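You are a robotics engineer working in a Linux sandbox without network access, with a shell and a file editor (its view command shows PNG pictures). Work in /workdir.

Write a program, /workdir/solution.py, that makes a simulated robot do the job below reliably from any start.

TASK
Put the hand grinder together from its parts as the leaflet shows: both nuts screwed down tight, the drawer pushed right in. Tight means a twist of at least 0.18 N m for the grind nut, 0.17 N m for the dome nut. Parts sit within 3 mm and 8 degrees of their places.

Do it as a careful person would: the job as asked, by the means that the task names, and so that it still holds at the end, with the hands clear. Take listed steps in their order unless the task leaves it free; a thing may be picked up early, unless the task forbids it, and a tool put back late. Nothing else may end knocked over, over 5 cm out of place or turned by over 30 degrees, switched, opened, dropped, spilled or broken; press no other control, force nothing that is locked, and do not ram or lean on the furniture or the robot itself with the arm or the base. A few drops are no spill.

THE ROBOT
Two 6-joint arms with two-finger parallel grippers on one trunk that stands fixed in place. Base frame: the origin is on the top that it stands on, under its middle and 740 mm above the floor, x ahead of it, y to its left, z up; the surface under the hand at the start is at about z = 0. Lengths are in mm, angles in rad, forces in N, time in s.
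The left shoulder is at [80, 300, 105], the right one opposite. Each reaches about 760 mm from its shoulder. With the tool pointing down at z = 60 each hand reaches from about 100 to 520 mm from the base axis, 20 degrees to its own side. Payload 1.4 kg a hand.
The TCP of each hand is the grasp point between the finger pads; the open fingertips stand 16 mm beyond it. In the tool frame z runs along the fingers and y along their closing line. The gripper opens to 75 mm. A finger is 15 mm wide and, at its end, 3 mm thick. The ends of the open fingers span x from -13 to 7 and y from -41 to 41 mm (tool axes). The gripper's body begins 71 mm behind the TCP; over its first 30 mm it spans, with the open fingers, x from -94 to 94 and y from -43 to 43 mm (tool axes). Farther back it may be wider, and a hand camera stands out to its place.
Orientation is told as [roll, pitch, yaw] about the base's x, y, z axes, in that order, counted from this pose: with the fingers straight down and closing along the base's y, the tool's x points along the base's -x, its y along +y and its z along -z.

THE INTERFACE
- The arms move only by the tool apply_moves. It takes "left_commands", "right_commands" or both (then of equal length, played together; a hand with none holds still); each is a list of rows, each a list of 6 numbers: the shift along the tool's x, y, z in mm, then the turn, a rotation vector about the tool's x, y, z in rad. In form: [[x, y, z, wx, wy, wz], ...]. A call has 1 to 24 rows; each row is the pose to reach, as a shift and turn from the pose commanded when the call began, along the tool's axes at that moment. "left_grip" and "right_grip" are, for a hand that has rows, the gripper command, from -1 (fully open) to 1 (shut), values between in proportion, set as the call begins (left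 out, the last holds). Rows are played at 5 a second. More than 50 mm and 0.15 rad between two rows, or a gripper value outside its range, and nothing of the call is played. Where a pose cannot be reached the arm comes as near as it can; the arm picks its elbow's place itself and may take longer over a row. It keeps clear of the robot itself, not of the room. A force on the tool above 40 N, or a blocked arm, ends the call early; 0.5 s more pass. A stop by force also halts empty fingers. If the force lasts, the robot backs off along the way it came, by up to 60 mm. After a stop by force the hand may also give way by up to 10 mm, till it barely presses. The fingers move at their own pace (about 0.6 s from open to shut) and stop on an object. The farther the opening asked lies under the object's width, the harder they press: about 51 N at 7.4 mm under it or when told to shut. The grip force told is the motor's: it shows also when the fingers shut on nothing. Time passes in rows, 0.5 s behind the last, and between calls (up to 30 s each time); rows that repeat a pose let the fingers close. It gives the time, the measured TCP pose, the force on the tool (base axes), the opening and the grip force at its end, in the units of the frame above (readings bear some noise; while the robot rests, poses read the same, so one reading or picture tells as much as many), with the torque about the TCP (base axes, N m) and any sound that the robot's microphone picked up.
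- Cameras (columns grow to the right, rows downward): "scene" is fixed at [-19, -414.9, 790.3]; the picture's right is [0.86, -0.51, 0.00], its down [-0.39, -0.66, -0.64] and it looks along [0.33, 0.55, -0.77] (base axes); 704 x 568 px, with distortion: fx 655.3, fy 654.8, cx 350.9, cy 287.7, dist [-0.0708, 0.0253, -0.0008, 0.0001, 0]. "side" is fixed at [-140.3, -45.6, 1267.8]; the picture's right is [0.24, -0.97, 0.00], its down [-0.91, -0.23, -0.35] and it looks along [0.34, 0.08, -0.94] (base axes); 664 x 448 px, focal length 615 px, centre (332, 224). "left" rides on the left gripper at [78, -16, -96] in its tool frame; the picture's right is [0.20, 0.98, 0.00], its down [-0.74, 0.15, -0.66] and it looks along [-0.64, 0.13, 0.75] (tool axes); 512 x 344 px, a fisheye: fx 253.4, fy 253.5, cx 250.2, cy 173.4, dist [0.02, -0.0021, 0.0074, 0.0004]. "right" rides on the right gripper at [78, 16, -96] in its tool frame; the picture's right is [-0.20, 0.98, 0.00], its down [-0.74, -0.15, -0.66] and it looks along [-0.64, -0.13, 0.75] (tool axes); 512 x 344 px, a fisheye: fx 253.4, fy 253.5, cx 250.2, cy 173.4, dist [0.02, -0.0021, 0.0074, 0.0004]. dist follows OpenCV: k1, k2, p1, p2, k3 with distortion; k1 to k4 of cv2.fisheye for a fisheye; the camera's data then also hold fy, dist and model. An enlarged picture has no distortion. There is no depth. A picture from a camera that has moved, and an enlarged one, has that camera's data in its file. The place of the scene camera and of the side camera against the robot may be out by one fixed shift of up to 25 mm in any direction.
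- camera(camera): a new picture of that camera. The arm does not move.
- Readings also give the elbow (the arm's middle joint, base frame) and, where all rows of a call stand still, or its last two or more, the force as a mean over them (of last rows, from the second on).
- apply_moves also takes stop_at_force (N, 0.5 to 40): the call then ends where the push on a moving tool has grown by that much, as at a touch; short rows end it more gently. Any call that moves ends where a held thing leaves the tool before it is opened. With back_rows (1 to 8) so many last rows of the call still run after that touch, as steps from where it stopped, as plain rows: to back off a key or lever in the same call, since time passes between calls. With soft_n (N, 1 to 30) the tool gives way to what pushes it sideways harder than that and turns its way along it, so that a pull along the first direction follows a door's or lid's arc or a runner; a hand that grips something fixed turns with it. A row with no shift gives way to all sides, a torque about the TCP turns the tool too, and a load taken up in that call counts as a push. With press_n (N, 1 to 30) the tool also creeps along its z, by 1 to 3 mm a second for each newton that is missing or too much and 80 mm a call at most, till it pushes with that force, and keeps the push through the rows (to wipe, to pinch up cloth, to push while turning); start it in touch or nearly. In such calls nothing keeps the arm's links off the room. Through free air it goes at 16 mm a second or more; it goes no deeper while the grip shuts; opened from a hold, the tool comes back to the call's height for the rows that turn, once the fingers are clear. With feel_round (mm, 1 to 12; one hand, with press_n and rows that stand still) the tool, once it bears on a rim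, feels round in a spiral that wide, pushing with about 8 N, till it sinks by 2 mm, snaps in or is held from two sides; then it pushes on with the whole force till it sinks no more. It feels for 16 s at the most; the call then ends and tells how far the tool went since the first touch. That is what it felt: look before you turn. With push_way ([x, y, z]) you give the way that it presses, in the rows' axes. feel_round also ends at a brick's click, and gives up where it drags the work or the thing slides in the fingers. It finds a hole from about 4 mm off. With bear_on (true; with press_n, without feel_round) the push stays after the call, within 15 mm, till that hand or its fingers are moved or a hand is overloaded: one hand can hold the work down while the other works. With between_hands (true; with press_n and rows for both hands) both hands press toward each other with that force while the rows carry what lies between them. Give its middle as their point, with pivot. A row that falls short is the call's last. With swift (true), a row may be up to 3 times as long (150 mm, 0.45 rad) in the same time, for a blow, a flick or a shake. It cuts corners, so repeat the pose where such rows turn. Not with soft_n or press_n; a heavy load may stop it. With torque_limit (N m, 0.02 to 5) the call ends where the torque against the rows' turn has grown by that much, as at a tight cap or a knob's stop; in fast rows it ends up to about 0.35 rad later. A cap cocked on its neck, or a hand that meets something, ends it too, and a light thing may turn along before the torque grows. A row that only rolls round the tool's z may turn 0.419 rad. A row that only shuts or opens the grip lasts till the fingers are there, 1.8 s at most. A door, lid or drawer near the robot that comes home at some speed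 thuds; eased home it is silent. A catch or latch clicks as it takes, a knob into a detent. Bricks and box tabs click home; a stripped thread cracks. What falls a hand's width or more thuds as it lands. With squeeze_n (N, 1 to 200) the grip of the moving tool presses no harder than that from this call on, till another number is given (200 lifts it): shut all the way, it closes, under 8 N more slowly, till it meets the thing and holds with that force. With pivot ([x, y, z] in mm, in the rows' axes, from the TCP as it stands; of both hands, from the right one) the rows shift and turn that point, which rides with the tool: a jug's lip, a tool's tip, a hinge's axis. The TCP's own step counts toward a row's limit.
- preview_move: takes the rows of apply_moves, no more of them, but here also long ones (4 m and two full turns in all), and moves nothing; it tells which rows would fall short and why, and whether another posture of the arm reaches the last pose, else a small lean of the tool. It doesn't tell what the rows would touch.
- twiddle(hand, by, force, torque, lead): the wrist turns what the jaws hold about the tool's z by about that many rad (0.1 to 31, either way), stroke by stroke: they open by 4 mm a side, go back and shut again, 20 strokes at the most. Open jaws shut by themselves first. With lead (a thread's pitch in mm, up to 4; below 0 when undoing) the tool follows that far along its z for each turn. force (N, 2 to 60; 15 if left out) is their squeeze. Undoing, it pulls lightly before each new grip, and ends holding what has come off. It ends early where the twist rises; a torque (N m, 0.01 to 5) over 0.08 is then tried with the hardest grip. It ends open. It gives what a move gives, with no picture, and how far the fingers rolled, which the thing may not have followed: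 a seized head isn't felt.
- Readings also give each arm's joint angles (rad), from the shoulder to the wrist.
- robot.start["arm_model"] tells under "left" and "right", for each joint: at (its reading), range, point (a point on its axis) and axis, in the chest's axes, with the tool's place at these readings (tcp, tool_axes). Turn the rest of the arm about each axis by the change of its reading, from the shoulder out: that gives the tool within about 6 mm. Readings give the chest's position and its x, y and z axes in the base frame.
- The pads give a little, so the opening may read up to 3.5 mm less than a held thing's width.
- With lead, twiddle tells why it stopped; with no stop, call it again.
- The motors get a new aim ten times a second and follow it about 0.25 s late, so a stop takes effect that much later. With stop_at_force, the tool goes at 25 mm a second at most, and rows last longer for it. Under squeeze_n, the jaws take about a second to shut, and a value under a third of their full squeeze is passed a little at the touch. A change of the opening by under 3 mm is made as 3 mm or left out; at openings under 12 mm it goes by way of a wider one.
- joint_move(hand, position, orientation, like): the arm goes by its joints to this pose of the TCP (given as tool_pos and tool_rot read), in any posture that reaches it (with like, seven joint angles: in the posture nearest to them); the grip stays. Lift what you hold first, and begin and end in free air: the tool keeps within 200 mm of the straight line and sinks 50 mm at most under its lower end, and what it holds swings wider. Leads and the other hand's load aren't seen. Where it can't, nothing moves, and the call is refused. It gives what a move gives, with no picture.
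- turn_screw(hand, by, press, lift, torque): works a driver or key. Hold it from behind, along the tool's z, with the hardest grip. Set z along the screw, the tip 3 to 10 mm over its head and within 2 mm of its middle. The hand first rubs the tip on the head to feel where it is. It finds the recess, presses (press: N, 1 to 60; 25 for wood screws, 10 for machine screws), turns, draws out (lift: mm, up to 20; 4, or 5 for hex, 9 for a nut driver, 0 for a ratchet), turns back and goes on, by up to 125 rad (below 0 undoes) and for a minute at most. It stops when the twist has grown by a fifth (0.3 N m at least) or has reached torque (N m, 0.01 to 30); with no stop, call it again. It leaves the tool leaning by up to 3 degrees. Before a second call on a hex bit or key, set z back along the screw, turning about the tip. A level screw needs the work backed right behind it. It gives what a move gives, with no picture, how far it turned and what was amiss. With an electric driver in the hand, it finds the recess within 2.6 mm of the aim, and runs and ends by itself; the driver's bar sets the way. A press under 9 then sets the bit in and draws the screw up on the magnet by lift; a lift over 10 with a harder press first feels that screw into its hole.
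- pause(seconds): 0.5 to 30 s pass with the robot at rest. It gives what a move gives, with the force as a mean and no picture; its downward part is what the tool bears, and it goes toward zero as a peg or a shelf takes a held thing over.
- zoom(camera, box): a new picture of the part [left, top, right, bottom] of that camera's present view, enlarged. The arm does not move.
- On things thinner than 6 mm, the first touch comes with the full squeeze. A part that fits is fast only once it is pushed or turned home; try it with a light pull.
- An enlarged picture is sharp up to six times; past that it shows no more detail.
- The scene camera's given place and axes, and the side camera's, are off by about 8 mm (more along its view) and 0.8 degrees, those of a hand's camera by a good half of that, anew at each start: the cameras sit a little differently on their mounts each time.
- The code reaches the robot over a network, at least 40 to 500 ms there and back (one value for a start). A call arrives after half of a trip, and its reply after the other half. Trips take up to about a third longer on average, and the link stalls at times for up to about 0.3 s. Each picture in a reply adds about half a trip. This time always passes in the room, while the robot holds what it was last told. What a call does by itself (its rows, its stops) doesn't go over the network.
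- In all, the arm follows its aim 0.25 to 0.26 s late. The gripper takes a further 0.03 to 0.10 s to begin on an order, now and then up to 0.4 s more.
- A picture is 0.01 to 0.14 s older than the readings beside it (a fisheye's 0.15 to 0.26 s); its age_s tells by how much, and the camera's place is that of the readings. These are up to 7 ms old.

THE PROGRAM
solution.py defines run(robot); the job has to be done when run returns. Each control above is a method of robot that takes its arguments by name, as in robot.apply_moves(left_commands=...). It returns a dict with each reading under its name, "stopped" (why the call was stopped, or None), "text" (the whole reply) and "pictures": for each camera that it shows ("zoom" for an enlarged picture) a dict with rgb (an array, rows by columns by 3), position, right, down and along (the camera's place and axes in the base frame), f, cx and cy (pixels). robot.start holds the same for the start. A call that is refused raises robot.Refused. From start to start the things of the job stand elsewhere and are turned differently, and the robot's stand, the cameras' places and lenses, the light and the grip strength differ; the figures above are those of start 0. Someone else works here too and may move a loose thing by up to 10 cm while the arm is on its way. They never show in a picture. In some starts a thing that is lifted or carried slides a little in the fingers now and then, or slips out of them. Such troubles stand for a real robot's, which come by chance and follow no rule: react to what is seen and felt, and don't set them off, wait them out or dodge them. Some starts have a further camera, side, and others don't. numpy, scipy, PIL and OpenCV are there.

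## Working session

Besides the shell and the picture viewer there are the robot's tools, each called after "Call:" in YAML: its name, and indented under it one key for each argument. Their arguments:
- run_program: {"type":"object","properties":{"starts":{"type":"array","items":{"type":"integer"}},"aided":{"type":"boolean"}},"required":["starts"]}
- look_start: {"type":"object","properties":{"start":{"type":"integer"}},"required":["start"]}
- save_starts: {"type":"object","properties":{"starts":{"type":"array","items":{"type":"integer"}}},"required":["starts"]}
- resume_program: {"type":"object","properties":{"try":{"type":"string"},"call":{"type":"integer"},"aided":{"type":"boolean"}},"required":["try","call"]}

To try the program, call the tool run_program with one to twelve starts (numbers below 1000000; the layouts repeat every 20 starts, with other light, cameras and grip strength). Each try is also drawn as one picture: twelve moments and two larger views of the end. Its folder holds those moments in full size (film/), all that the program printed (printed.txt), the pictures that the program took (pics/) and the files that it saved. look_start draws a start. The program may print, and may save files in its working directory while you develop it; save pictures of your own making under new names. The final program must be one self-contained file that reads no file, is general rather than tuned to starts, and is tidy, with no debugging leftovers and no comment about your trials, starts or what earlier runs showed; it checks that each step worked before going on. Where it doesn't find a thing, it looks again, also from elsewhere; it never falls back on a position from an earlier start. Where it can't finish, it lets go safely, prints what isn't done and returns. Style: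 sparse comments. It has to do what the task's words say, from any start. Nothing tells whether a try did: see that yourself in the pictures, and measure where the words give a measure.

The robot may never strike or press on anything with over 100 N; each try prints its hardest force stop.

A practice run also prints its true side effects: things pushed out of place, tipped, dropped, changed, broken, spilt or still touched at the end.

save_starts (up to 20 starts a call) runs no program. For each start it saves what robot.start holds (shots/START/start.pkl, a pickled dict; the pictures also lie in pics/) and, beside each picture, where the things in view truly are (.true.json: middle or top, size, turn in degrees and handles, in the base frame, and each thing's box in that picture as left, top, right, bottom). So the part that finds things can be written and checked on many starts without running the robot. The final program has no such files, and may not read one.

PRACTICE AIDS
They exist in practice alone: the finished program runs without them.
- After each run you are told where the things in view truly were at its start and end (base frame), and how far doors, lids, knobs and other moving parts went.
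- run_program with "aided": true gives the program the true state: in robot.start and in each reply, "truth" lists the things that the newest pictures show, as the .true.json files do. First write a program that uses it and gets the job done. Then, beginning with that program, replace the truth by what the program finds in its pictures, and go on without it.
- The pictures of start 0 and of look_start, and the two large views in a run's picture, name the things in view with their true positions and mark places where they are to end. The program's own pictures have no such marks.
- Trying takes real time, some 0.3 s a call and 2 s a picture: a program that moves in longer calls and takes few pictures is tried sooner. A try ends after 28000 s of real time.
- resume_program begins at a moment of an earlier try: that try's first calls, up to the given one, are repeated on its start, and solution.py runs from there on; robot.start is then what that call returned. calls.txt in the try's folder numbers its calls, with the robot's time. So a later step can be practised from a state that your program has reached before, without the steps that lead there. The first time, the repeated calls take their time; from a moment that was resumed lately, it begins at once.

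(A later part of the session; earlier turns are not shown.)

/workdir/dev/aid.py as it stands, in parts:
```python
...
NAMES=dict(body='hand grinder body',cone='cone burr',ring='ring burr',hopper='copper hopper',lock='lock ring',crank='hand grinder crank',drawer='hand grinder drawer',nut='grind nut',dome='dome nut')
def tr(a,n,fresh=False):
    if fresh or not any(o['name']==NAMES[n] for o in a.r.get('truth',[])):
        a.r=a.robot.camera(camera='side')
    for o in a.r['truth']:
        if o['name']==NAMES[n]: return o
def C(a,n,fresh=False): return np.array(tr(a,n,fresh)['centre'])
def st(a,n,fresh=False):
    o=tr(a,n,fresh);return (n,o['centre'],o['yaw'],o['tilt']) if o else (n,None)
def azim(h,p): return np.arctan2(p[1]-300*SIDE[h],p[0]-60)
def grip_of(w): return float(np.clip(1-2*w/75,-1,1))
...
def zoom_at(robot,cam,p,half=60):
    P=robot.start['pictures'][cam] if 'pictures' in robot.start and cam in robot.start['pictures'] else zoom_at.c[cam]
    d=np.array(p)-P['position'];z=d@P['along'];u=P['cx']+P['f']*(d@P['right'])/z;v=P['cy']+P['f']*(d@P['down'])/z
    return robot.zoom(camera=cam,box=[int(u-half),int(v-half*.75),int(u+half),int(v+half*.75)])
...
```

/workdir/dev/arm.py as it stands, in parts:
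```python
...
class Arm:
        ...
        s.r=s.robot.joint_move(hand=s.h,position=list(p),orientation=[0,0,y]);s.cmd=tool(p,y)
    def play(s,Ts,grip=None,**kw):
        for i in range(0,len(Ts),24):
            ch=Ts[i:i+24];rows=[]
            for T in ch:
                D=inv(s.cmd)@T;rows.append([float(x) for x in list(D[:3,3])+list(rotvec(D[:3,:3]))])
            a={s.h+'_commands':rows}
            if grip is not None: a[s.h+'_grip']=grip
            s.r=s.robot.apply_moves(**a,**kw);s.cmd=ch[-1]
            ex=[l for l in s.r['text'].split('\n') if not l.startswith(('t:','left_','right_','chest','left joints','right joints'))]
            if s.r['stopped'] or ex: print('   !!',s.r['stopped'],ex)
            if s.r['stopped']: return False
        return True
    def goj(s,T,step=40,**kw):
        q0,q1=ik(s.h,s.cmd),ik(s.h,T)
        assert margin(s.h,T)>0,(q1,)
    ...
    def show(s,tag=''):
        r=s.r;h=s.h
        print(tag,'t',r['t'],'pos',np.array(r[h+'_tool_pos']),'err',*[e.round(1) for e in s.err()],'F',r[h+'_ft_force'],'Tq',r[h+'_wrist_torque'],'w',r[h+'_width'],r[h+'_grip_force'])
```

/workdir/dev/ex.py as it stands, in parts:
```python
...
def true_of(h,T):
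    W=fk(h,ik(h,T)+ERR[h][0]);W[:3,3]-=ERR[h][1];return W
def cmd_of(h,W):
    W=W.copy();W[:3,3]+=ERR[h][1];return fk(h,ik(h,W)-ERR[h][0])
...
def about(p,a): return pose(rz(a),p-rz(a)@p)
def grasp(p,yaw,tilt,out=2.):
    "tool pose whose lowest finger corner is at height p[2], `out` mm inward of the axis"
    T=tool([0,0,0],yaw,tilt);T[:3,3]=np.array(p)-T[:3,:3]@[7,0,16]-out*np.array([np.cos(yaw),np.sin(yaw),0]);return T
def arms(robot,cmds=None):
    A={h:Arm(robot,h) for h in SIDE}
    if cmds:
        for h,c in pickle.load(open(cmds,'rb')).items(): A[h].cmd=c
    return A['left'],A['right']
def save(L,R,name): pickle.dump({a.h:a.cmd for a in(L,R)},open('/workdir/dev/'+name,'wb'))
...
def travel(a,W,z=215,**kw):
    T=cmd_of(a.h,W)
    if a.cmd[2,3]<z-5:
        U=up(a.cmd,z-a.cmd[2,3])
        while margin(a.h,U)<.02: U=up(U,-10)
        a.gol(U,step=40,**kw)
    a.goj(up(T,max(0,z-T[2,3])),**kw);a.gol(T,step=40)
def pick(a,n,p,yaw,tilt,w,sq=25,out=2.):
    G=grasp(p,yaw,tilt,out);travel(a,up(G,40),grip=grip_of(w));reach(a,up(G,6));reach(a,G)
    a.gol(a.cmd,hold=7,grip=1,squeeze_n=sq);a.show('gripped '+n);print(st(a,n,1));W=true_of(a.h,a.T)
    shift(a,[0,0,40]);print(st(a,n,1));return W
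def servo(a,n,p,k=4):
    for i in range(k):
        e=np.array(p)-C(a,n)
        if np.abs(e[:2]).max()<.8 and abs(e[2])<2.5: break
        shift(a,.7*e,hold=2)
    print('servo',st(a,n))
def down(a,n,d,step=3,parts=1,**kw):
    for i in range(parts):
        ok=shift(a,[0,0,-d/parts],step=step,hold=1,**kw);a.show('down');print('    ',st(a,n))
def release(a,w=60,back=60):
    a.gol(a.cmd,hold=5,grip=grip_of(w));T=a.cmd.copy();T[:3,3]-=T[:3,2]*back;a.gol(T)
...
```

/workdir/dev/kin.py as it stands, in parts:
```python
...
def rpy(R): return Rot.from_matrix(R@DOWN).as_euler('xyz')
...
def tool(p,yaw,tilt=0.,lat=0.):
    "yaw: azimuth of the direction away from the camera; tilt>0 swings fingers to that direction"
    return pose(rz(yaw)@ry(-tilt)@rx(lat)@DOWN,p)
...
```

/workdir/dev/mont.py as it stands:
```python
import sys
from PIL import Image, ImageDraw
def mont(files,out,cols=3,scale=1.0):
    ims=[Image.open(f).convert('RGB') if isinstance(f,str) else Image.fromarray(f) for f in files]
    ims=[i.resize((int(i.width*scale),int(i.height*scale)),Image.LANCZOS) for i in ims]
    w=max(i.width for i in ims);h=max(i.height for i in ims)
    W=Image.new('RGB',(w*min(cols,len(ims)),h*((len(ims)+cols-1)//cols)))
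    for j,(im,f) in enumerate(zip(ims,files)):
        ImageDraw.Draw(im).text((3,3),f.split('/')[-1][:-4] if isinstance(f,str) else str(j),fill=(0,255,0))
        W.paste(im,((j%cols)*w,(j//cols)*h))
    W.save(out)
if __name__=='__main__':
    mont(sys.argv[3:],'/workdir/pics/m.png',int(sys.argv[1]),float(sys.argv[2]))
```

Call:
run_program:
  starts: [5]
  aided: true

```text
start 5: the program crashed; ended at 14 s after 11 calls; force stops 0; side effects: boxmill cone is still touched; picture: runs/010_start5/film.png
truly, at the start (base frame, mm): hand grinder body middle [384.0, 21.0, 93.0], turned -85.0 degrees; cone burr middle [331.0, 252.0, 21.0], turned -78.0 degrees; ring burr middle [249.0, 7.0, 20.0], turned 43.0 degrees; copper hopper middle [424.0, 227.0, 36.0], turned -85.0 degrees; lock ring middle [311.0, 120.0, 15.0], turned 36.0 degrees; hand grinder crank middle [313.0, -190.0, 28.0], turned 81.0 degrees; hand grinder drawer middle [431.0, -141.0, 31.0], turned -85.0 degrees; grind nut middle [255.0, -92.0, 15.0], turned -85.0 degrees; dome nut middle [228.0, -182.0, 20.0], turned 118.0 degrees; green staff t-shirt middle [349.0, 478.0, 40.0], its own corners (two of the hem, then the upper outer ends) [[426.0, 378.0, 2.0], [228.0, 478.0, 2.0], [236.0, 462.0, 19.0], [401.0, 486.0, 1.0]], the middle of its top edge [270.0, 524.0, 11.0], 14% lying open; grinder parts board middle [346.0, 17.0, 5.0], turned -85.0 degrees; grinder leaflet middle [623.0, 18.0, 133.0], turned -83.0 degrees
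truly, at the end (base frame, mm): hand grinder body middle [384.0, 21.0, 93.0], turned -85.0 degrees; cone burr middle [331.0, 252.0, 21.0], turned -79.0 degrees; ring burr middle [249.0, 7.0, 20.0], turned 43.0 degrees; copper hopper middle [424.0, 227.0, 36.0], turned -85.0 degrees; lock ring middle [311.0, 120.0, 15.0], turned 36.0 degrees; hand grinder crank middle [313.0, -190.0, 28.0], turned 81.0 degrees; hand grinder drawer middle [431.0, -141.0, 31.0], turned -85.0 degrees; grind nut middle [255.0, -92.0, 15.0], turned -85.0 degrees; dome nut middle [228.0, -182.0, 20.0], turned 118.0 degrees; green staff t-shirt middle [349.0, 478.0, 40.0], its own corners (two of the hem, then the upper outer ends) [[426.0, 378.0, 2.0], [228.0, 478.0, 2.0], [236.0, 462.0, 19.0], [401.0, 486.0, 1.0]], the middle of its top edge [270.0, 524.0, 11.0], 14% lying open; grinder parts board middle [346.0, 17.0, 5.0], turned -85.0 degrees; grinder leaflet middle [623.0, 18.0, 133.0], turned -83.0 degrees
truly, parts that move: label printer cover turns from 0 (shut) to 100 (open) degrees: -0 at the start, -0 to -0 on the way, -0 at the end
gripped cone t 13.9 pos [327.  257.9  18.2] err [-1.  -0.5  0.3] [ 0.2  0.1 -0.1] F [-0.1, -0.3, -0.1] Tq [0.02, 0.01, 0.03] w 27.0 24.4
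('cone', [331.0, 252.0, 21.0], -79.0, 0)
Traceback (most recent call last):
  File "solution.py", line 6, in run
    pick(a,n,[*p,gz],azim(a.h,p),t,w)
    ~~~~^^^^^^^^^^^^^^^^^^^^^^^^^^^^^
  File "/workdir/dev/ex.py", line 33, in pick
    a.gol(a.cmd,hold=7,grip=1,squeeze_n=sq);a.show('gripped '+n);print(st(a,n,1));W=true_of(a.h,a.T)
                                                                                                ^^^
  File "/workdir/dev/arm.py", line 8, in T
    def T(s): return read_pose(s.r,s.h)
                     ~~~~~~~~~^^^^^^^^^
  File "/workdir/dev/kin.py", line 13, in read_pose
    a=r[h+'_tool_rot']; return pose(rz(a[2])@ry(a[1])@rx(a[0])@DOWN,r[h+'_tool_pos'])
      ~^^^^^^^^^^^^^^^
KeyError: 'left_tool_rot'
```

```bash
cd /workdir/dev; python3 - <<'E'
s=open('aid.py').read()
s=s.replace("        a.r=a.robot.camera(camera='side')\n","        a.r=dict(a.r,truth=a.robot.camera(camera='side')['truth'])\n        if not any(o['name']==NAMES[n] for o in a.r['truth']): a.r=dict(a.r,truth=a.robot.camera(camera='scene')['truth'])\n")
open('aid.py','w').write(s)
s=open('ex.py').read()
s=s.replace("print(st(a,n,1))","print(st(a,n))")
open('ex.py','w').write(s)
E
```

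```text
(no output)
```

Call:
run_program:
  starts: [5]
  aided: true

```text
start 5: the program ran to its end; ended at 92 s after 61 calls; force stops 1, the hardest at 51 N; side effects: boxmill hopper is still touched; picture: runs/011_start5/film.png
truly, at the start (base frame, mm): hand grinder body middle [384.0, 21.0, 93.0], turned -85.0 degrees; cone burr middle [331.0, 252.0, 21.0], turned -78.0 degrees; ring burr middle [249.0, 7.0, 20.0], turned 43.0 degrees; copper hopper middle [424.0, 227.0, 36.0], turned -85.0 degrees; lock ring middle [311.0, 120.0, 15.0], turned 36.0 degrees; hand grinder crank middle [313.0, -190.0, 28.0], turned 81.0 degrees; hand grinder drawer middle [431.0, -141.0, 31.0], turned -85.0 degrees; grind nut middle [255.0, -92.0, 15.0], turned -85.0 degrees; dome nut middle [228.0, -182.0, 20.0], turned 118.0 degrees; green staff t-shirt middle [349.0, 478.0, 40.0], its own corners (two of the hem, then the upper outer ends) [[426.0, 378.0, 2.0], [228.0, 478.0, 2.0], [236.0, 462.0, 19.0], [401.0, 486.0, 1.0]], the middle of its top edge [270.0, 524.0, 11.0], 14% lying open; grinder parts board middle [346.0, 17.0, 5.0], turned -85.0 degrees; grinder leaflet middle [623.0, 18.0, 133.0], turned -83.0 degrees
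truly, at the end (base frame, mm): hand grinder body middle [375.0, 27.0, 93.0], turned -86.0 degrees; cone burr middle [371.0, 27.0, 85.0], turned -110.0 degrees; ring burr middle [372.0, 26.0, 84.0], turned 62.0 degrees; copper hopper middle [416.0, 229.0, 65.0], turned -85.0 degrees; lock ring middle [311.0, 120.0, 15.0], turned 36.0 degrees; hand grinder crank middle [313.0, -190.0, 28.0], turned 81.0 degrees; hand grinder drawer middle [431.0, -141.0, 31.0], turned -85.0 degrees; grind nut middle [255.0, -92.0, 15.0], turned -85.0 degrees; dome nut middle [228.0, -182.0, 20.0], turned 118.0 degrees; grinder parts board middle [346.0, 17.0, 5.0], turned -85.0 degrees; green staff t-shirt middle [349.0, 478.0, 40.0], its own corners (two of the hem, then the upper outer ends) [[426.0, 378.0, 2.0], [228.0, 478.0, 2.0], [236.0, 462.0, 19.0], [401.0, 486.0, 1.0]], the middle of its top edge [270.0, 524.0, 11.0], 14% lying open; grinder leaflet middle [623.0, 18.0, 133.0], turned -83.0 degrees
truly, parts that move: label printer cover turns from 0 (shut) to 100 (open) degrees: -0 at the start, -0 to -0 on the way, -0 at the end
ne', [380.0, 21.0, 92.0], -110.0, 1)
down t 31.1 pos [382.5  33.5  84.4] err [-0.9  0.1  3.8] [-0.2 -0.2  0.1] F [0.8, 0.1, 1.8] Tq [0.01, -0.01, 0.02] w 27.0 23.8
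     ('cone', [381.0, 21.0, 85.0], -110.0, 1)
('cone', [371.0, 26.0, 85.0], -111.0, 0)
gripped ring t 51.2 pos [253.9  24.5  26.4] err [-0.3 -1.   1.9] [-0.3 -0.2 -0.1] F [-0.5, 0.7, 0.8] Tq [0.04, 0.01, 0.01] w 42.9 25.4
('ring', [249.0, 7.0, 20.0], 43.0, 0)
('ring', [245.0, 13.0, 49.0], 43.0, 2)
servo ('ring', [380.0, 21.0, 190.0], 59.0, 2)
down t 60.8 pos [383.1  36.1 182.5] err [-3.1  2.7 -6.6] [1.3 1.2 0.2] F [0.6, -0.6, -0.3] Tq [0.04, 0.05, 0.03] w 42.9 25.5
     ('ring', [381.0, 21.0, 176.0], 59.0, 2)
down t 64.6 pos [382.5  36.  110.9] err [-3.7  2.6  7.8] [0.5 0.4 0.3] F [0.4, -0.1, 7.5] Tq [-0.02, 0.04, 0.02] w 42.9 25.7
     ('ring', [382.0, 22.0, 106.0], 59.0, 1)
servo ('ring', [382.0, 22.0, 105.0], 61.0, 4)
down t 71.1 pos [381.1  32.3  96.6] err [-0.9  2.5 34.4] [-1.7 -1.5  0.2] F [-6.4, 5.7, 14.9] Tq [-0.04, 0.0, -0.02] w 43.0 26.6
     ('ring', [378.0, 23.0, 97.0], 60.0, 16)
down t 72.6 pos [381.2  31.6  95.6] err [-0.8  1.8 41.4] [-2.1 -2.2  0.2] F [-8.8, 7.9, 16.3] Tq [-0.13, 0.05, -0.05] w 43.0 27.1
     ('ring', [378.0, 23.0, 97.0], 60.0, 16)
   !! stopped in row 1 (left hand): the force on the tool passed its limit at 51 N (the readings are from after the stop); the commanded pose is now the measured one ['stops so far: 1, the hardest at 51 N', 'stopped in row 1 (left hand): the force on the tool passed its limit at 51 N (the readings are from after the stop); the commanded pose is now the measured one']
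   !! None ['stops so far: 1, the hardest at 51 N']
('ring', [372.0, 26.0, 84.0], 62.0, 0)
   !! None ['stops so far: 1, the hardest at 51 N']
   !! None ['stops so far: 1, the hardest at 51 N']
   !! None ['stops so far: 1, the hardest at 51 N']
   !! None ['stops so far: 1, the hardest at 51 N']
   !! None ['stops so far: 1, the hardest at 51 N']
   !! None ['stops so far: 1, the hardest at 51 N']
   !! None ['stops so far: 1, the hardest at 51 N']
   !! None ['stops so far: 1, the hardest at 51 N']
   !! None ['stops so far: 1, the hardest at 51 N']
   !! None ['stops so far: 1, the hardest at 51 N']
gripped hopper t 90.2 pos [420.2 231.1  55.9] err [ 1.5  0.9 29.7] [-1.7 -2.   0.3] F [0.8, 0.9, 1.0] Tq [0.03, 0.07, -0.01] w 19.5 25.5
('hopper', [425.0, 227.0, 36.0], -85.0, 0)
   !! None ['stops so far: 1, the hardest at 51 N']
('hopper', [416.0, 229.0, 65.0], -85.0, 2)
```

```bash
cd /workdir; head -14 runs/011_start5/printed.txt; cat runs/011_start5/calls.txt | cut -c1-110 | sed -n '18,36p'; python3 dev/mont.py 2 .9 runs/011_start5/pics/*zoom.png
```

```text
gripped cone t 14.1 pos [327.4 257.4  18.7] err [-0.7 -0.9  1.1] [ 0.1  0.1 -0.1] F [0.2, -0.3, 1.1] Tq [0.0, 0.08, -0.01] w 27.0 24.7
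('cone', [331.0, 252.0, 21.0], -79.0, 0)
('cone', [329.0, 253.0, 56.0], -79.0, 1)
servo ('cone', [380.0, 21.0, 193.0], -110.0, 1)
down t 24.3 pos [383.2  34.  180.1] err [-0.2  0.6 -1.5] [0.2 0.4 0.1] F [-0.1, -0.5, 1.7] Tq [0.09, 0.08, 0.07] w 27.0 24.1
     ('cone', [380.0, 20.0, 181.0], -110.0, 0)
down t 28.2 pos [382.1  33.2  97.8] err [-1.3 -0.2  1.2] [-0.1  0.   0.1] F [0.6, -0.5, 0.5] Tq [0.02, -0.01, 0.04] w 27.0 23.8
     ('cone', [380.0, 20.0, 98.0], -110.0, 1)
servo ('cone', [380.0, 20.0, 98.0], -110.0, 1)
down t 29.6 pos [382.   33.7  91. ] err [-1.4  0.3  2.4] [-0.1 -0.2  0.2] F [-1.0, -0.3, 0.4] Tq [0.01, 0.01, 0.02] w 27.0 24.4
     ('cone', [380.0, 21.0, 92.0], -110.0, 1)
down t 31.1 pos [382.5  33.5  84.4] err [-0.9  0.1  3.8] [-0.2 -0.2  0.1] F [0.8, 0.1, 1.8] Tq [0.01, -0.01, 0.02] w 27.0 23.8
     ('cone', [381.0, 21.0, 85.0], -110.0, 1)
('cone', [371.0, 26.0, 85.0], -111.0, 0)
18 28.2 s apply_moves
19 29.6 s apply_moves
20 31.1 s apply_moves
21 31.2 s zoom
22 38.0 s apply_moves
23 39.2 s apply_moves
24 39.4 s camera
25 40.7 s apply_moves
26 42.0 s apply_moves
27 43.5 s apply_moves
28 44.7 s apply_moves
29 45.8 s apply_moves
30 46.9 s apply_moves
31 47.9 s apply_moves
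32 51.2 s apply_moves
33 52.4 s apply_moves
34 54.1 s apply_moves
35 55.5 s apply_moves
36 56.4 s apply_moves
```

View /workdir/pics/m.png

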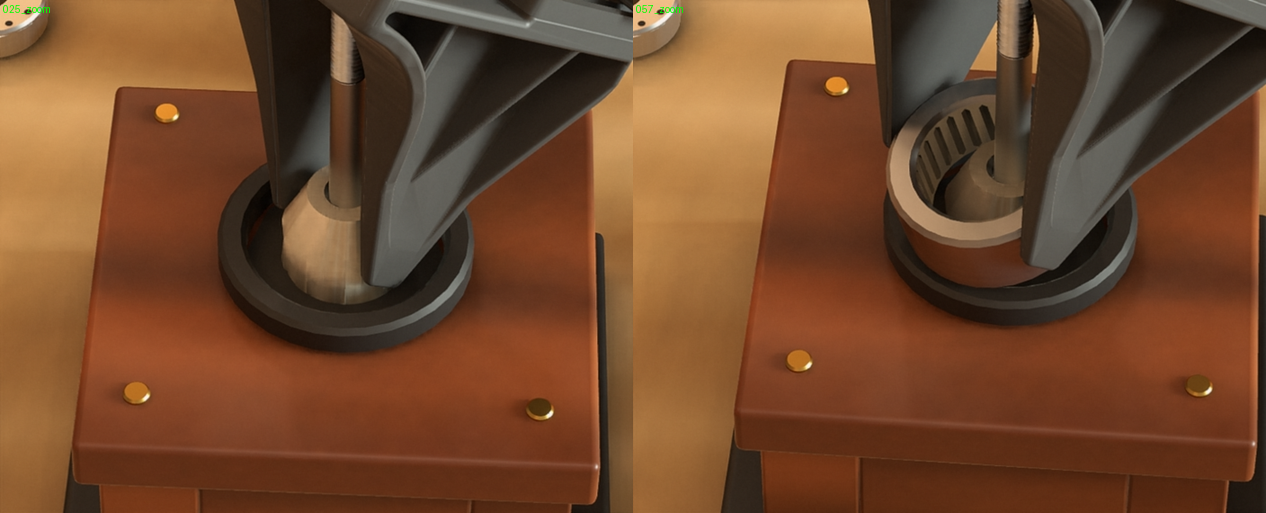

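```bash
cd /workdir/dev
python3 - <<'E'
s=open('arm.py').read()
s=s.replace("('t:','left_','right_','chest','left joints','right joints')","('t:','left_','right_','chest','left joints','right joints','stops so far','stopped')")
s=s.replace("            if s.r['stopped']: return False","""            if s.r['stopped']:
                if 'now the measured' in s.r['stopped']: s.cmd=s.T.copy()
                else: s.sync()
                return False""")
s=s.replace("    def play(","""    def sync(s):
        T=s.T;s.r=s.robot.joint_move(hand=s.h,position=list(T[:3,3]),orientation=list(rpy(T[:3,:3])));s.cmd=T
    def play(""")
open('arm.py','w').write(s)
E
cat >> ex.py <<'E'
def shaft(a):
    o=tr(a,'body');y=np.radians(o['yaw']);return np.array([*(np.array(o['centre'][:2])+3.3*np.array([np.sin(y),-np.cos(y)])),0])
E
cat > ../solution.py <<'E'
import sys; sys.path.insert(0,'/workdir/dev')
from ex import *
def run(robot):
    L,R=arms(robot);L.sync();R.sync();B=shaft(L);t=.7;print(B)
    a=L;n='hopper'
    travel(a,grasp([*B[:2],183+38],np.radians(4),t),z=260);servo(a,n,B+[0,0,180+26])
    down(a,n,28,parts=1);servo(a,n,B+[0,0,176]);down(a,n,15,parts=1);down(a,n,45,step=6);down(a,n,24,parts=3)
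    zoom_at(robot,'scene',B+[0,0,120])
    release(a,36);print(st(a,n),st(a,'body'))
    travel(L,tool([300,250,220],-.2,.5))
    p=[255,-92];a=R;n='nut';B=shaft(L)
    pick(a,n,[*p,11.5],azim(a.h,p),t,50)
    travel(a,grasp([*B[:2],185],azim(a.h,B),t),z=230);servo(a,n,B+[0,0,185])
    down(a,n,24,parts=6,step=2)
    zoom_at(robot,'scene',B+[0,0,150],45)
    save(L,R,'s1.pkl')
E
```

```text
(no output)
```

Call:
resume_program:
  try: "011_start5"
  call: 61
  aided: true

```text
start 5: the program ran to its end; ended at 153 s after 43 calls; force stops 1, the hardest at 51 N; side effects: boxmill cog is still touched; picture: runs/012_start5/film.png
truly, at the start (base frame, mm): hand grinder body middle [384.0, 21.0, 93.0], turned -85.0 degrees; cone burr middle [331.0, 252.0, 21.0], turned -78.0 degrees; ring burr middle [249.0, 7.0, 20.0], turned 43.0 degrees; copper hopper middle [424.0, 227.0, 36.0], turned -85.0 degrees; lock ring middle [311.0, 120.0, 15.0], turned 36.0 degrees; hand grinder crank middle [313.0, -190.0, 28.0], turned 81.0 degrees; hand grinder drawer middle [431.0, -141.0, 31.0], turned -85.0 degrees; grind nut middle [255.0, -92.0, 15.0], turned -85.0 degrees; dome nut middle [228.0, -182.0, 20.0], turned 118.0 degrees; green staff t-shirt middle [349.0, 478.0, 40.0], its own corners (two of the hem, then the upper outer ends) [[426.0, 378.0, 2.0], [228.0, 478.0, 2.0], [236.0, 462.0, 19.0], [401.0, 486.0, 1.0]], the middle of its top edge [270.0, 524.0, 11.0], 14% lying open; grinder parts board middle [346.0, 17.0, 5.0], turned -85.0 degrees; grinder leaflet middle [623.0, 18.0, 133.0], turned -83.0 degrees
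truly, at the end (base frame, mm): hand grinder body middle [375.0, 27.0, 93.0], turned -86.0 degrees; cone burr middle [371.0, 27.0, 85.0], turned -110.0 degrees; ring burr middle [372.0, 27.0, 84.0], turned 63.0 degrees; copper hopper middle [373.0, 26.0, 108.0], turned -87.0 degrees; lock ring middle [311.0, 120.0, 15.0], turned 36.0 degrees; hand grinder crank middle [313.0, -190.0, 28.0], turned 81.0 degrees; hand grinder drawer middle [431.0, -141.0, 31.0], turned -85.0 degrees; grind nut middle [372.0, 26.0, 162.0], turned -86.0 degrees; dome nut middle [228.0, -182.0, 20.0], turned 118.0 degrees; grinder parts board middle [346.0, 17.0, 5.0], turned -85.0 degrees; grinder leaflet middle [623.0, 18.0, 133.0], turned -83.0 degrees; green staff t-shirt middle [349.0, 478.0, 40.0], its own corners (two of the hem, then the upper outer ends) [[426.0, 378.0, 2.0], [228.0, 478.0, 2.0], [236.0, 462.0, 19.0], [401.0, 486.0, 1.0]], the middle of its top edge [270.0, 524.0, 11.0], 14% lying open
truly, parts that move: label printer cover turns from 0 (shut) to 100 (open) degrees: -0 at the start, -0 to -0 on the way, -0 at the end
7.0, 3)
down t 103.0 pos [375.8  39.7 200.6] err [-2.3  0.3 -8.6] [ 1.1  1.7 -0.1] F [1.2, -1.9, -0.9] Tq [0.03, 0.02, 0.0] w 19.5 25.0
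     ('hopper', [373.0, 27.0, 173.0], -87.0, 4)
servo ('hopper', [373.0, 28.0, 177.0], -87.0, 4)
down t 110.1 pos [372.8  38.6 188.8] err [-1.7  0.5 -7.5] [ 0.7  1.5 -0.3] F [0.7, -1.0, -0.9] Tq [0.09, 0.01, 0.01] w 19.5 25.5
     ('hopper', [371.0, 27.0, 162.0], -87.0, 4)
down t 112.6 pos [372.8  37.8 146.1] err [-1.7 -0.3 -5.2] [ 0.4  1.2 -0.2] F [2.0, -2.6, -0.1] Tq [-0.01, -0.01, 0.01] w 19.5 25.0
     ('hopper', [372.0, 27.0, 119.0], -87.0, 2)
down t 114.0 pos [372.6  38.4 138.9] err [-1.9  0.3 -4.4] [ 0.3  1.1 -0.2] F [1.2, -1.0, -0.2] Tq [0.04, -0.01, -0.01] w 19.5 24.8
     ('hopper', [371.0, 27.0, 112.0], -87.0, 2)
down t 115.5 pos [373.1  37.9 135.2] err [-1.4 -0.2 -0.1] [ 0.3  0.9 -0.1] F [1.0, -2.5, 3.9] Tq [-0.07, 0.0, 0.01] w 19.5 24.9
     ('hopper', [372.0, 27.0, 109.0], -87.0, 1)
down t 116.9 pos [373.2  37.9 134.1] err [-1.3 -0.2  6.8] [-0.4  0.3 -0.2] F [1.1, -2.9, 5.8] Tq [0.02, 0.07, 0.01] w 19.5 24.6
     ('hopper', [373.0, 26.0, 108.0], -87.0, 0)
('hopper', [373.0, 26.0, 108.0], -87.0, 0) ('body', [375.0, 27.0, 93.0], -86.0, 0)
gripped nut t 137.4 pos [254.3 -97.8  26.2] err [0.3 1.6 2.1] [ 0.3 -0.2  0.2] F [0.1, 0.2, 2.1] Tq [-0.09, 0.08, 0.0] w 28.8 25.2
('nut', [256.0, -92.0, 15.0], -85.0, 0)
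('nut', [253.0, -95.0, 47.0], -85.0, 1)
servo ('nut', [371.0, 26.0, 184.0], -86.0, 2)
down t 145.6 pos [371.5  17.8 195.9] err [-0.9 -0.7 -3.6] [-0.7  0.8 -0.1] F [0.3, 2.1, 0.4] Tq [-0.01, 0.04, -0.02] w 28.8 25.5
     ('nut', [371.0, 26.0, 182.0], -86.0, 2)
down t 147.1 pos [372.1  18.1 192.4] err [-0.3 -0.4 -3.1] [-0.6  0.8 -0.1] F [0.8, 1.5, 0.6] Tq [-0.03, 0.03, 0.0] w 28.8 25.4
     ('nut', [372.0, 26.0, 179.0], -86.0, 2)
down t 148.5 pos [371.8  18.2 188.4] err [-0.6 -0.3 -3.1] [-0.6  0.7 -0.1] F [1.2, 0.9, 0.9] Tq [-0.05, 0.02, 0.01] w 28.8 25.7
     ('nut', [372.0, 26.0, 175.0], -86.0, 1)
down t 150.0 pos [372.1  18.  183.4] err [-0.3 -0.5 -4.1] [-0.5  0.8 -0. ] F [1.4, 2.8, 2.0] Tq [-0.07, 0.08, 0.02] w 28.8 25.8
     ('nut', [372.0, 26.0, 170.0], -86.0, 1)
down t 151.5 pos [372.2  17.9 178. ] err [-0.2 -0.6 -5.5] [-0.7  0.7 -0.1] F [-0.1, 2.1, 0.1] Tq [-0.02, 0.02, 0.01] w 28.8 25.8
     ('nut', [372.0, 26.0, 165.0], -86.0, 2)
down t 153.0 pos [371.8  18.5 175.6] err [-0.6  0.  -3.9] [-0.6  0.8  0. ] F [0.8, 1.9, 0.7] Tq [-0.06, 0.02, -0.02] w 28.8 26.1
     ('nut', [372.0, 26.0, 162.0], -86.0, 2)
```

```bash
cd /workdir/dev; cat > ../solution.py <<'E'
import sys; sys.path.insert(0,'/workdir/dev')
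from ex import *
def run(robot):
    L,R=arms(robot,'/workdir/dev/s1.pkl');B=shaft(R);a=R;n='nut'
    down(a,n,28,parts=7,step=2)
    zoom_at(robot,'scene',B+[0,0,150],45)
    for k in range(3):
        A=a.cmd;p=(a.T@[0,0,0,1])[:3]+C(a,n)-true_of(a.h,a.T)[:3,3]
        a.play([about(p,-.1*(i+1))@A for i in range(3)]);a.show('turn');print(st(a,n),st(a,'body'),a.r['text'].split('\n')[-1])
    save(L,R,'s2.pkl')
E
```

```text
(no output)
```

Call:
resume_program:
  try: "012_start5"
  call: 104
  aided: true

```text
start 5: the program ran to its end; ended at 168 s after 11 calls; force stops 0; side effects: boxmill cog is still touched; picture: runs/013_start5/film.png
truly, at the start (base frame, mm): hand grinder body middle [384.0, 21.0, 93.0], turned -85.0 degrees; cone burr middle [331.0, 252.0, 21.0], turned -78.0 degrees; ring burr middle [249.0, 7.0, 20.0], turned 43.0 degrees; copper hopper middle [424.0, 227.0, 36.0], turned -85.0 degrees; lock ring middle [311.0, 120.0, 15.0], turned 36.0 degrees; hand grinder crank middle [313.0, -190.0, 28.0], turned 81.0 degrees; hand grinder drawer middle [431.0, -141.0, 31.0], turned -85.0 degrees; grind nut middle [255.0, -92.0, 15.0], turned -85.0 degrees; dome nut middle [228.0, -182.0, 20.0], turned 118.0 degrees; green staff t-shirt middle [349.0, 478.0, 40.0], its own corners (two of the hem, then the upper outer ends) [[426.0, 378.0, 2.0], [228.0, 478.0, 2.0], [236.0, 462.0, 19.0], [401.0, 486.0, 1.0]], the middle of its top edge [270.0, 524.0, 11.0], 14% lying open; grinder parts board middle [346.0, 17.0, 5.0], turned -85.0 degrees; grinder leaflet middle [623.0, 18.0, 133.0], turned -83.0 degrees
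truly, at the end (base frame, mm): hand grinder body middle [375.0, 27.0, 93.0], turned -86.0 degrees; cone burr middle [372.0, 27.0, 85.0], turned -110.0 degrees; ring burr middle [372.0, 26.0, 84.0], turned 63.0 degrees; copper hopper middle [373.0, 26.0, 108.0], turned -87.0 degrees; lock ring middle [311.0, 120.0, 15.0], turned 36.0 degrees; hand grinder crank middle [313.0, -190.0, 28.0], turned 81.0 degrees; hand grinder drawer middle [431.0, -141.0, 31.0], turned -85.0 degrees; grind nut middle [372.0, 26.0, 146.0], turned -139.0 degrees; dome nut middle [228.0, -182.0, 20.0], turned 118.0 degrees; grinder parts board middle [346.0, 17.0, 5.0], turned -85.0 degrees; grinder leaflet middle [623.0, 18.0, 133.0], turned -83.0 degrees; green staff t-shirt middle [349.0, 478.0, 40.0], its own corners (two of the hem, then the upper outer ends) [[426.0, 378.0, 2.0], [228.0, 478.0, 2.0], [236.0, 462.0, 19.0], [401.0, 486.0, 1.0]], the middle of its top edge [270.0, 524.0, 11.0], 14% lying open
down t 154.7 pos [371.8  18.4 171.8] err [-0.6 -0.1 -3.7] [-0.6  0.8 -0.1] F [1.5, 2.1, 1.2] Tq [-0.04, -0.01, 0.03] w 28.8 25.7
     ('nut', [372.0, 26.0, 159.0], -86.0, 2)
down t 156.1 pos [372.2  17.9 168.1] err [-0.2 -0.6 -3.4] [-0.5  0.7 -0. ] F [1.2, 2.0, 0.7] Tq [-0.06, 0.02, 0.0] w 28.8 25.6
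     ('nut', [372.0, 26.0, 155.0], -86.0, 1)
down t 157.6 pos [372.   18.4 163.6] err [-0.4 -0.1 -3.9] [-0.5  0.7 -0. ] F [1.2, 2.7, 0.3] Tq [-0.04, 0.02, -0.05] w 28.8 25.8
     ('nut', [372.0, 26.0, 150.0], -86.0, 1)
down t 159.0 pos [372.   18.6 159.9] err [-0.4  0.1 -3.6] [-0.4  0.7  0. ] F [1.1, 0.5, 0.2] Tq [0.03, -0.01, 0.02] w 28.6 24.9
     ('nut', [372.0, 26.0, 147.0], -86.0, 0)
down t 160.5 pos [371.8  18.8 159.8] err [-0.6  0.3  0.3] [-0.3  0.7  0. ] F [1.4, 2.6, 4.0] Tq [-0.16, 0.01, -0.03] w 28.6 25.4
     ('nut', [372.0, 26.0, 146.0], -86.0, 0)
down t 162.0 pos [371.9  18.6 159.5] err [-0.5  0.1  4. ] [0.  0.3 0.2] F [1.1, 2.8, 5.6] Tq [-0.16, 0.06, 0.02] w 28.6 25.5
     ('nut', [372.0, 26.0, 146.0], -87.0, 0)
down t 163.4 pos [371.5  18.7 159.4] err [-0.9  0.2  7.9] [0.3 0.  0.2] F [0.8, 0.7, 5.1] Tq [-0.15, 0.1, -0.01] w 28.6 25.6
     ('nut', [372.0, 26.0, 146.0], -87.0, 0)
turn t 164.9 pos [370.1  20.2 159.8] err [-1.1  0.5  8.3] [ 0.8 -0.9  1.1] F [-3.0, -5.9, -0.3] Tq [-0.06, -0.05, 0.07] w 28.6 25.0
('nut', [372.0, 26.0, 146.0], -103.0, 0) ('body', [375.0, 27.0, 93.0], -86.0, 0) stops so far: 1, the hardest at 51 N
turn t 166.2 pos [369.8  21.6 160.5] err [-0.7  0.4  9. ] [ 0.7 -0.8  0.9] F [-3.1, -4.4, 0.0] Tq [-0.07, -0.07, 0.11] w 28.6 25.6
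('nut', [372.0, 26.0, 146.0], -121.0, 0) ('body', [375.0, 27.0, 93.0], -86.0, 0) stops so far: 1, the hardest at 51 N
turn t 167.4 pos [370.1  23.7 161.3] err [-0.2  0.8  9.8] [ 0.9 -1.   0.9] F [-5.3, -9.0, -2.8] Tq [0.03, 0.0, 0.11] w 28.6 25.6
('nut', [372.0, 26.0, 146.0], -138.0, 0) ('body', [375.0, 27.0, 93.0], -86.0, 0) stops so far: 1, the hardest at 51 N
```

```bash
cd /workdir/dev
cat >> ex.py <<'E'
def arc(a,B,z,y0,y1,t,out=2.,step=.13,**kw):
    n=int(abs(y1-y0)/step)+1
    return a.play([cmd_of(a.h,grasp([*B[:2],z],y,t,out)) for y in np.linspace(y0,y1,n+1)[1:]],**kw)
def tail(a): return [l for l in a.r['text'].split('\n') if not l.startswith(('t:','left_','right_','chest','left joints','right joints','stops so far'))]
E
cat > ../solution.py <<'E'
import sys; sys.path.insert(0,'/workdir/dev')
from ex import *
def run(robot):
    L,R=arms(robot,'/workdir/dev/s2.pkl');B=shaft(R);a=R;n='nut';t=.7
    az=azim(a.h,B);y=az-.9
    for k in range(12):
        a.gol(a.cmd,grip=grip_of(42),hold=2);z=C(a,n)[2]-3;B=shaft(R)
        arc(a,B,z,y,az+.9,t);a.gol(a.cmd,hold=5,grip=1,squeeze_n=25);y=az-.9
        arc(a,B,z-1,az+.9,y,t);a.show('turn');print(st(a,n),st(a,'body'),st(a,'hopper'))
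    save(L,R,'s3.pkl')
E
```

```text
(no output)
```

Call:
resume_program:
  try: "013_start5"
  call: 115
  aided: true

```text
start 5: the program ran to its end; ended at 301 s after 48 calls; force stops 0; side effects: boxmill cog is still touched; picture: runs/014_start5/film.png
truly, at the start (base frame, mm): hand grinder body middle [384.0, 21.0, 93.0], turned -85.0 degrees; cone burr middle [331.0, 252.0, 21.0], turned -78.0 degrees; ring burr middle [249.0, 7.0, 20.0], turned 43.0 degrees; copper hopper middle [424.0, 227.0, 36.0], turned -85.0 degrees; lock ring middle [311.0, 120.0, 15.0], turned 36.0 degrees; hand grinder crank middle [313.0, -190.0, 28.0], turned 81.0 degrees; hand grinder drawer middle [431.0, -141.0, 31.0], turned -85.0 degrees; grind nut middle [255.0, -92.0, 15.0], turned -85.0 degrees; dome nut middle [228.0, -182.0, 20.0], turned 118.0 degrees; green staff t-shirt middle [349.0, 478.0, 40.0], its own corners (two of the hem, then the upper outer ends) [[426.0, 378.0, 2.0], [228.0, 478.0, 2.0], [236.0, 462.0, 19.0], [401.0, 486.0, 1.0]], the middle of its top edge [270.0, 524.0, 11.0], 14% lying open; grinder parts board middle [346.0, 17.0, 5.0], turned -85.0 degrees; grinder leaflet middle [623.0, 18.0, 133.0], turned -83.0 degrees
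truly, at the end (base frame, mm): hand grinder body middle [375.0, 27.0, 93.0], turned -86.0 degrees; cone burr middle [372.0, 27.0, 85.0], turned -110.0 degrees; ring burr middle [372.0, 26.0, 84.0], turned 63.0 degrees; copper hopper middle [372.0, 26.0, 108.0], turned -87.0 degrees; lock ring middle [311.0, 120.0, 15.0], turned 36.0 degrees; hand grinder crank middle [313.0, -190.0, 28.0], turned 81.0 degrees; hand grinder drawer middle [431.0, -141.0, 31.0], turned -85.0 degrees; grind nut middle [372.0, 26.0, 142.0], turned 80.0 degrees; dome nut middle [228.0, -182.0, 20.0], turned 118.0 degrees; grinder parts board middle [346.0, 17.0, 5.0], turned -85.0 degrees; grinder leaflet middle [623.0, 18.0, 133.0], turned -83.0 degrees; green staff t-shirt middle [349.0, 478.0, 40.0], its own corners (two of the hem, then the upper outer ends) [[426.0, 378.0, 2.0], [228.0, 478.0, 2.0], [236.0, 462.0, 19.0], [401.0, 486.0, 1.0]], the middle of its top edge [270.0, 524.0, 11.0], 14% lying open
s [369.7  25.3 161.3] err [0.5 1.2 0.9] [ 0.4 -0.5  0.6] F [-2.8, -8.2, -0.2] Tq [0.12, -0.04, 0.13] w 28.0 20.8
('nut', [372.0, 26.0, 145.0], -78.0, 0) ('body', [375.0, 27.0, 93.0], -86.0, 0) ('hopper', [372.0, 26.0, 108.0], -87.0, 0)
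turn t 211.4 pos [369.5  24.5 160.2] err [0.3 0.4 0.8] [ 0.5 -0.2  0.7] F [-1.0, -3.1, -0.9] Tq [-0.05, 0.06, 0.08] w 28.0 21.5
('nut', [372.0, 26.0, 145.0], 178.0, 0) ('body', [375.0, 27.0, 93.0], -86.0, 0) ('hopper', [372.0, 26.0, 108.0], -87.0, 0)
turn t 222.7 pos [369.4  24.1 159.7] err [ 0.2 -0.   0.3] [0.3 0.  0.7] F [-3.4, -6.6, 0.1] Tq [0.01, 0.02, 0.1] w 28.5 23.1
('nut', [372.0, 26.0, 145.0], 75.0, 0) ('body', [375.0, 27.0, 93.0], -86.0, 0) ('hopper', [372.0, 26.0, 108.0], -87.0, 0)
turn t 233.6 pos [368.5  24.9 161.1] err [-0.7  0.8  1.7] [ 0.3 -0.3  1. ] F [-4.8, -9.4, -0.7] Tq [0.12, -0.01, 0.1] w 29.0 22.6
('nut', [372.0, 26.0, 144.0], -27.0, 0) ('body', [375.0, 27.0, 93.0], -86.0, 0) ('hopper', [372.0, 26.0, 108.0], -87.0, 0)
turn t 245.0 pos [369.9  23.9 159.8] err [ 0.7 -0.2  1.4] [ 0.4 -0.4  0.3] F [-4.2, -7.4, -0.8] Tq [0.02, -0.1, 0.05] w 29.0 24.2
('nut', [372.0, 26.0, 144.0], -130.0, 0) ('body', [375.0, 27.0, 93.0], -86.0, 0) ('hopper', [372.0, 26.0, 108.0], -87.0, 0)
turn t 256.9 pos [370.1  23.6 160.9] err [ 0.9 -0.5  2.5] [ 0.4 -0.3  0.7] F [-3.8, -7.8, -0.4] Tq [0.01, -0.1, 0.07] w 28.6 22.8
('nut', [372.0, 26.0, 143.0], 129.0, 0) ('body', [375.0, 27.0, 93.0], -86.0, 0) ('hopper', [372.0, 26.0, 108.0], -87.0, 0)
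turn t 268.2 pos [369.4  24.  159.5] err [ 0.2 -0.1  2.1] [ 0.3 -0.4  0.4] F [-3.0, -5.6, -0.1] Tq [0.0, 0.1, 0.08] w 27.8 21.8
('nut', [372.0, 26.0, 143.0], 30.0, 0) ('body', [375.0, 27.0, 93.0], -86.0, 0) ('hopper', [372.0, 26.0, 108.0], -87.0, 0)
turn t 279.3 pos [369.4  24.5 160. ] err [0.2 0.4 2.6] [ 0.5 -0.2  0.5] F [-2.9, -5.9, -0.2] Tq [-0.03, -0.01, 0.08] w 27.8 23.1
('nut', [372.0, 26.0, 143.0], -74.0, 0) ('body', [375.0, 27.0, 93.0], -86.0, 0) ('hopper', [372.0, 26.0, 108.0], -87.0, 0)
turn t 289.9 pos [368.4  24.9 159.3] err [-0.8  0.8  1.9] [ 0.6 -0.3  0.8] F [0.7, -1.4, -0.3] Tq [-0.14, 0.06, 0.08] w 28.5 23.9
('nut', [372.0, 26.0, 142.0], -177.0, 0) ('body', [375.0, 27.0, 93.0], -86.0, 0) ('hopper', [372.0, 26.0, 108.0], -87.0, 0)
turn t 300.9 pos [369.1  24.8 158.3] err [-0.1  0.7  1.9] [ 0.3 -0.2  0.5] F [-3.1, -8.4, 0.3] Tq [0.18, 0.0, 0.13] w 28.8 23.3
('nut', [372.0, 26.0, 142.0], 80.0, 0) ('body', [375.0, 27.0, 93.0], -86.0, 0) ('hopper', [372.0, 26.0, 108.0], -87.0, 0)
```

```bash
cd /workdir; cat runs/014_start5/printed.txt | cut -c1-170
```

```text
turn t 178.7 pos [368.8  24.5 162.2] err [-0.4  0.4  1.8] [ 0.3 -0.   0.5] F [-4.1, -5.7, 0.4] Tq [0.04, 0.03, 0.08] w 29.0 24.7
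('nut', [372.0, 26.0, 146.0], 119.0, 0) ('body', [375.0, 27.0, 93.0], -86.0, 0) ('hopper', [373.0, 26.0, 108.0], -87.0, 0)
turn t 189.5 pos [369.   24.4 162.7] err [-0.2  0.3  2.3] [ 0.4 -0.3  0.7] F [-2.7, -5.0, -0.7] Tq [0.0, 0.04, 0.08] w 29.0 24.1
('nut', [372.0, 26.0, 146.0], 17.0, 0) ('body', [375.0, 27.0, 93.0], -86.0, 0) ('hopper', [372.0, 26.0, 108.0], -87.0, 0)
turn t 200.3 pos [369.7  25.3 161.3] err [0.5 1.2 0.9] [ 0.4 -0.5  0.6] F [-2.8, -8.2, -0.2] Tq [0.12, -0.04, 0.13] w 28.0 20.8
('nut', [372.0, 26.0, 145.0], -78.0, 0) ('body', [375.0, 27.0, 93.0], -86.0, 0) ('hopper', [372.0, 26.0, 108.0], -87.0, 0)
turn t 211.4 pos [369.5  24.5 160.2] err [0.3 0.4 0.8] [ 0.5 -0.2  0.7] F [-1.0, -3.1, -0.9] Tq [-0.05, 0.06, 0.08] w 28.0 21.5
('nut', [372.0, 26.0, 145.0], 178.0, 0) ('body', [375.0, 27.0, 93.0], -86.0, 0) ('hopper', [372.0, 26.0, 108.0], -87.0, 0)
turn t 222.7 pos [369.4  24.1 159.7] err [ 0.2 -0.   0.3] [0.3 0.  0.7] F [-3.4, -6.6, 0.1] Tq [0.01, 0.02, 0.1] w 28.5 23.1
('nut', [372.0, 26.0, 145.0], 75.0, 0) ('body', [375.0, 27.0, 93.0], -86.0, 0) ('hopper', [372.0, 26.0, 108.0], -87.0, 0)
turn t 233.6 pos [368.5  24.9 161.1] err [-0.7  0.8  1.7] [ 0.3 -0.3  1. ] F [-4.8, -9.4, -0.7] Tq [0.12, -0.01, 0.1] w 29.0 22.6
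('nut', [372.0, 26.0, 144.0], -27.0, 0) ('body', [375.0, 27.0, 93.0], -86.0, 0) ('hopper', [372.0, 26.0, 108.0], -87.0, 0)
turn t 245.0 pos [369.9  23.9 159.8] err [ 0.7 -0.2  1.4] [ 0.4 -0.4  0.3] F [-4.2, -7.4, -0.8] Tq [0.02, -0.1, 0.05] w 29.0 24.2
('nut', [372.0, 26.0, 144.0], -130.0, 0) ('body', [375.0, 27.0, 93.0], -86.0, 0) ('hopper', [372.0, 26.0, 108.0], -87.0, 0)
turn t 256.9 pos [370.1  23.6 160.9] err [ 0.9 -0.5  2.5] [ 0.4 -0.3  0.7] F [-3.8, -7.8, -0.4] Tq [0.01, -0.1, 0.07] w 28.6 22.8
('nut', [372.0, 26.0, 143.0], 129.0, 0) ('body', [375.0, 27.0, 93.0], -86.0, 0) ('hopper', [372.0, 26.0, 108.0], -87.0, 0)
turn t 268.2 pos [369.4  24.  159.5] err [ 0.2 -0.1  2.1] [ 0.3 -0.4  0.4] F [-3.0, -5.6, -0.1] Tq [0.0, 0.1, 0.08] w 27.8 21.8
('nut', [372.0, 26.0, 143.0], 30.0, 0) ('body', [375.0, 27.0, 93.0], -86.0, 0) ('hopper', [372.0, 26.0, 108.0], -87.0, 0)
turn t 279.3 pos [369.4  24.5 160. ] err [0.2 0.4 2.6] [ 0.5 -0.2  0.5] F [-2.9, -5.9, -0.2] Tq [-0.03, -0.01, 0.08] w 27.8 23.1
('nut', [372.0, 26.0, 143.0], -74.0, 0) ('body', [375.0, 27.0, 93.0], -86.0, 0) ('hopper', [372.0, 26.0, 108.0], -87.0, 0)
turn t 289.9 pos [368.4  24.9 159.3] err [-0.8  0.8  1.9] [ 0.6 -0.3  0.8] F [0.7, -1.4, -0.3] Tq [-0.14, 0.06, 0.08] w 28.5 23.9
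('nut', [372.0, 26.0, 142.0], -177.0, 0) ('body', [375.0, 27.0, 93.0], -86.0, 0) ('hopper', [372.0, 26.0, 108.0], -87.0, 0)
turn t 300.9 pos [369.1  24.8 158.3] err [-0.1  0.7  1.9] [ 0.3 -0.2  0.5] F [-3.1, -8.4, 0.3] Tq [0.18, 0.0, 0.13] w 28.8 23.3
('nut', [372.0, 26.0, 142.0], 80.0, 0) ('body', [375.0, 27.0, 93.0], -86.0, 0) ('hopper', [372.0, 26.0, 108.0], -87.0, 0)
```

```bash
cd /workdir/dev
cat > ../solution.py <<'E'
import sys; sys.path.insert(0,'/workdir/dev')
from ex import *
def run(robot):
    L,R=arms(robot,'/workdir/dev/s3.pkl');B=shaft(R);a=R;n='nut';t=.7
    az=azim(a.h,B);y=az-.9
    for k in range(12):
        a.gol(a.cmd,grip=grip_of(42),hold=2);z=C(a,n)[2]-3;B=shaft(R)
        arc(a,B,z,y,az+.9,t);a.gol(a.cmd,hold=5,grip=1,squeeze_n=25);y=az-.9
        save(L,R,f's4_{k}.pkl')
        arc(a,B,z-1,az+.9,y,t);a.show('turn');print(st(a,n),st(a,'body'),st(a,'hopper'),tail(a))
        if abs(tr(a,'body')['yaw']+86)>3: break
    save(L,R,'s4.pkl')
E
```

```text
(no output)
```

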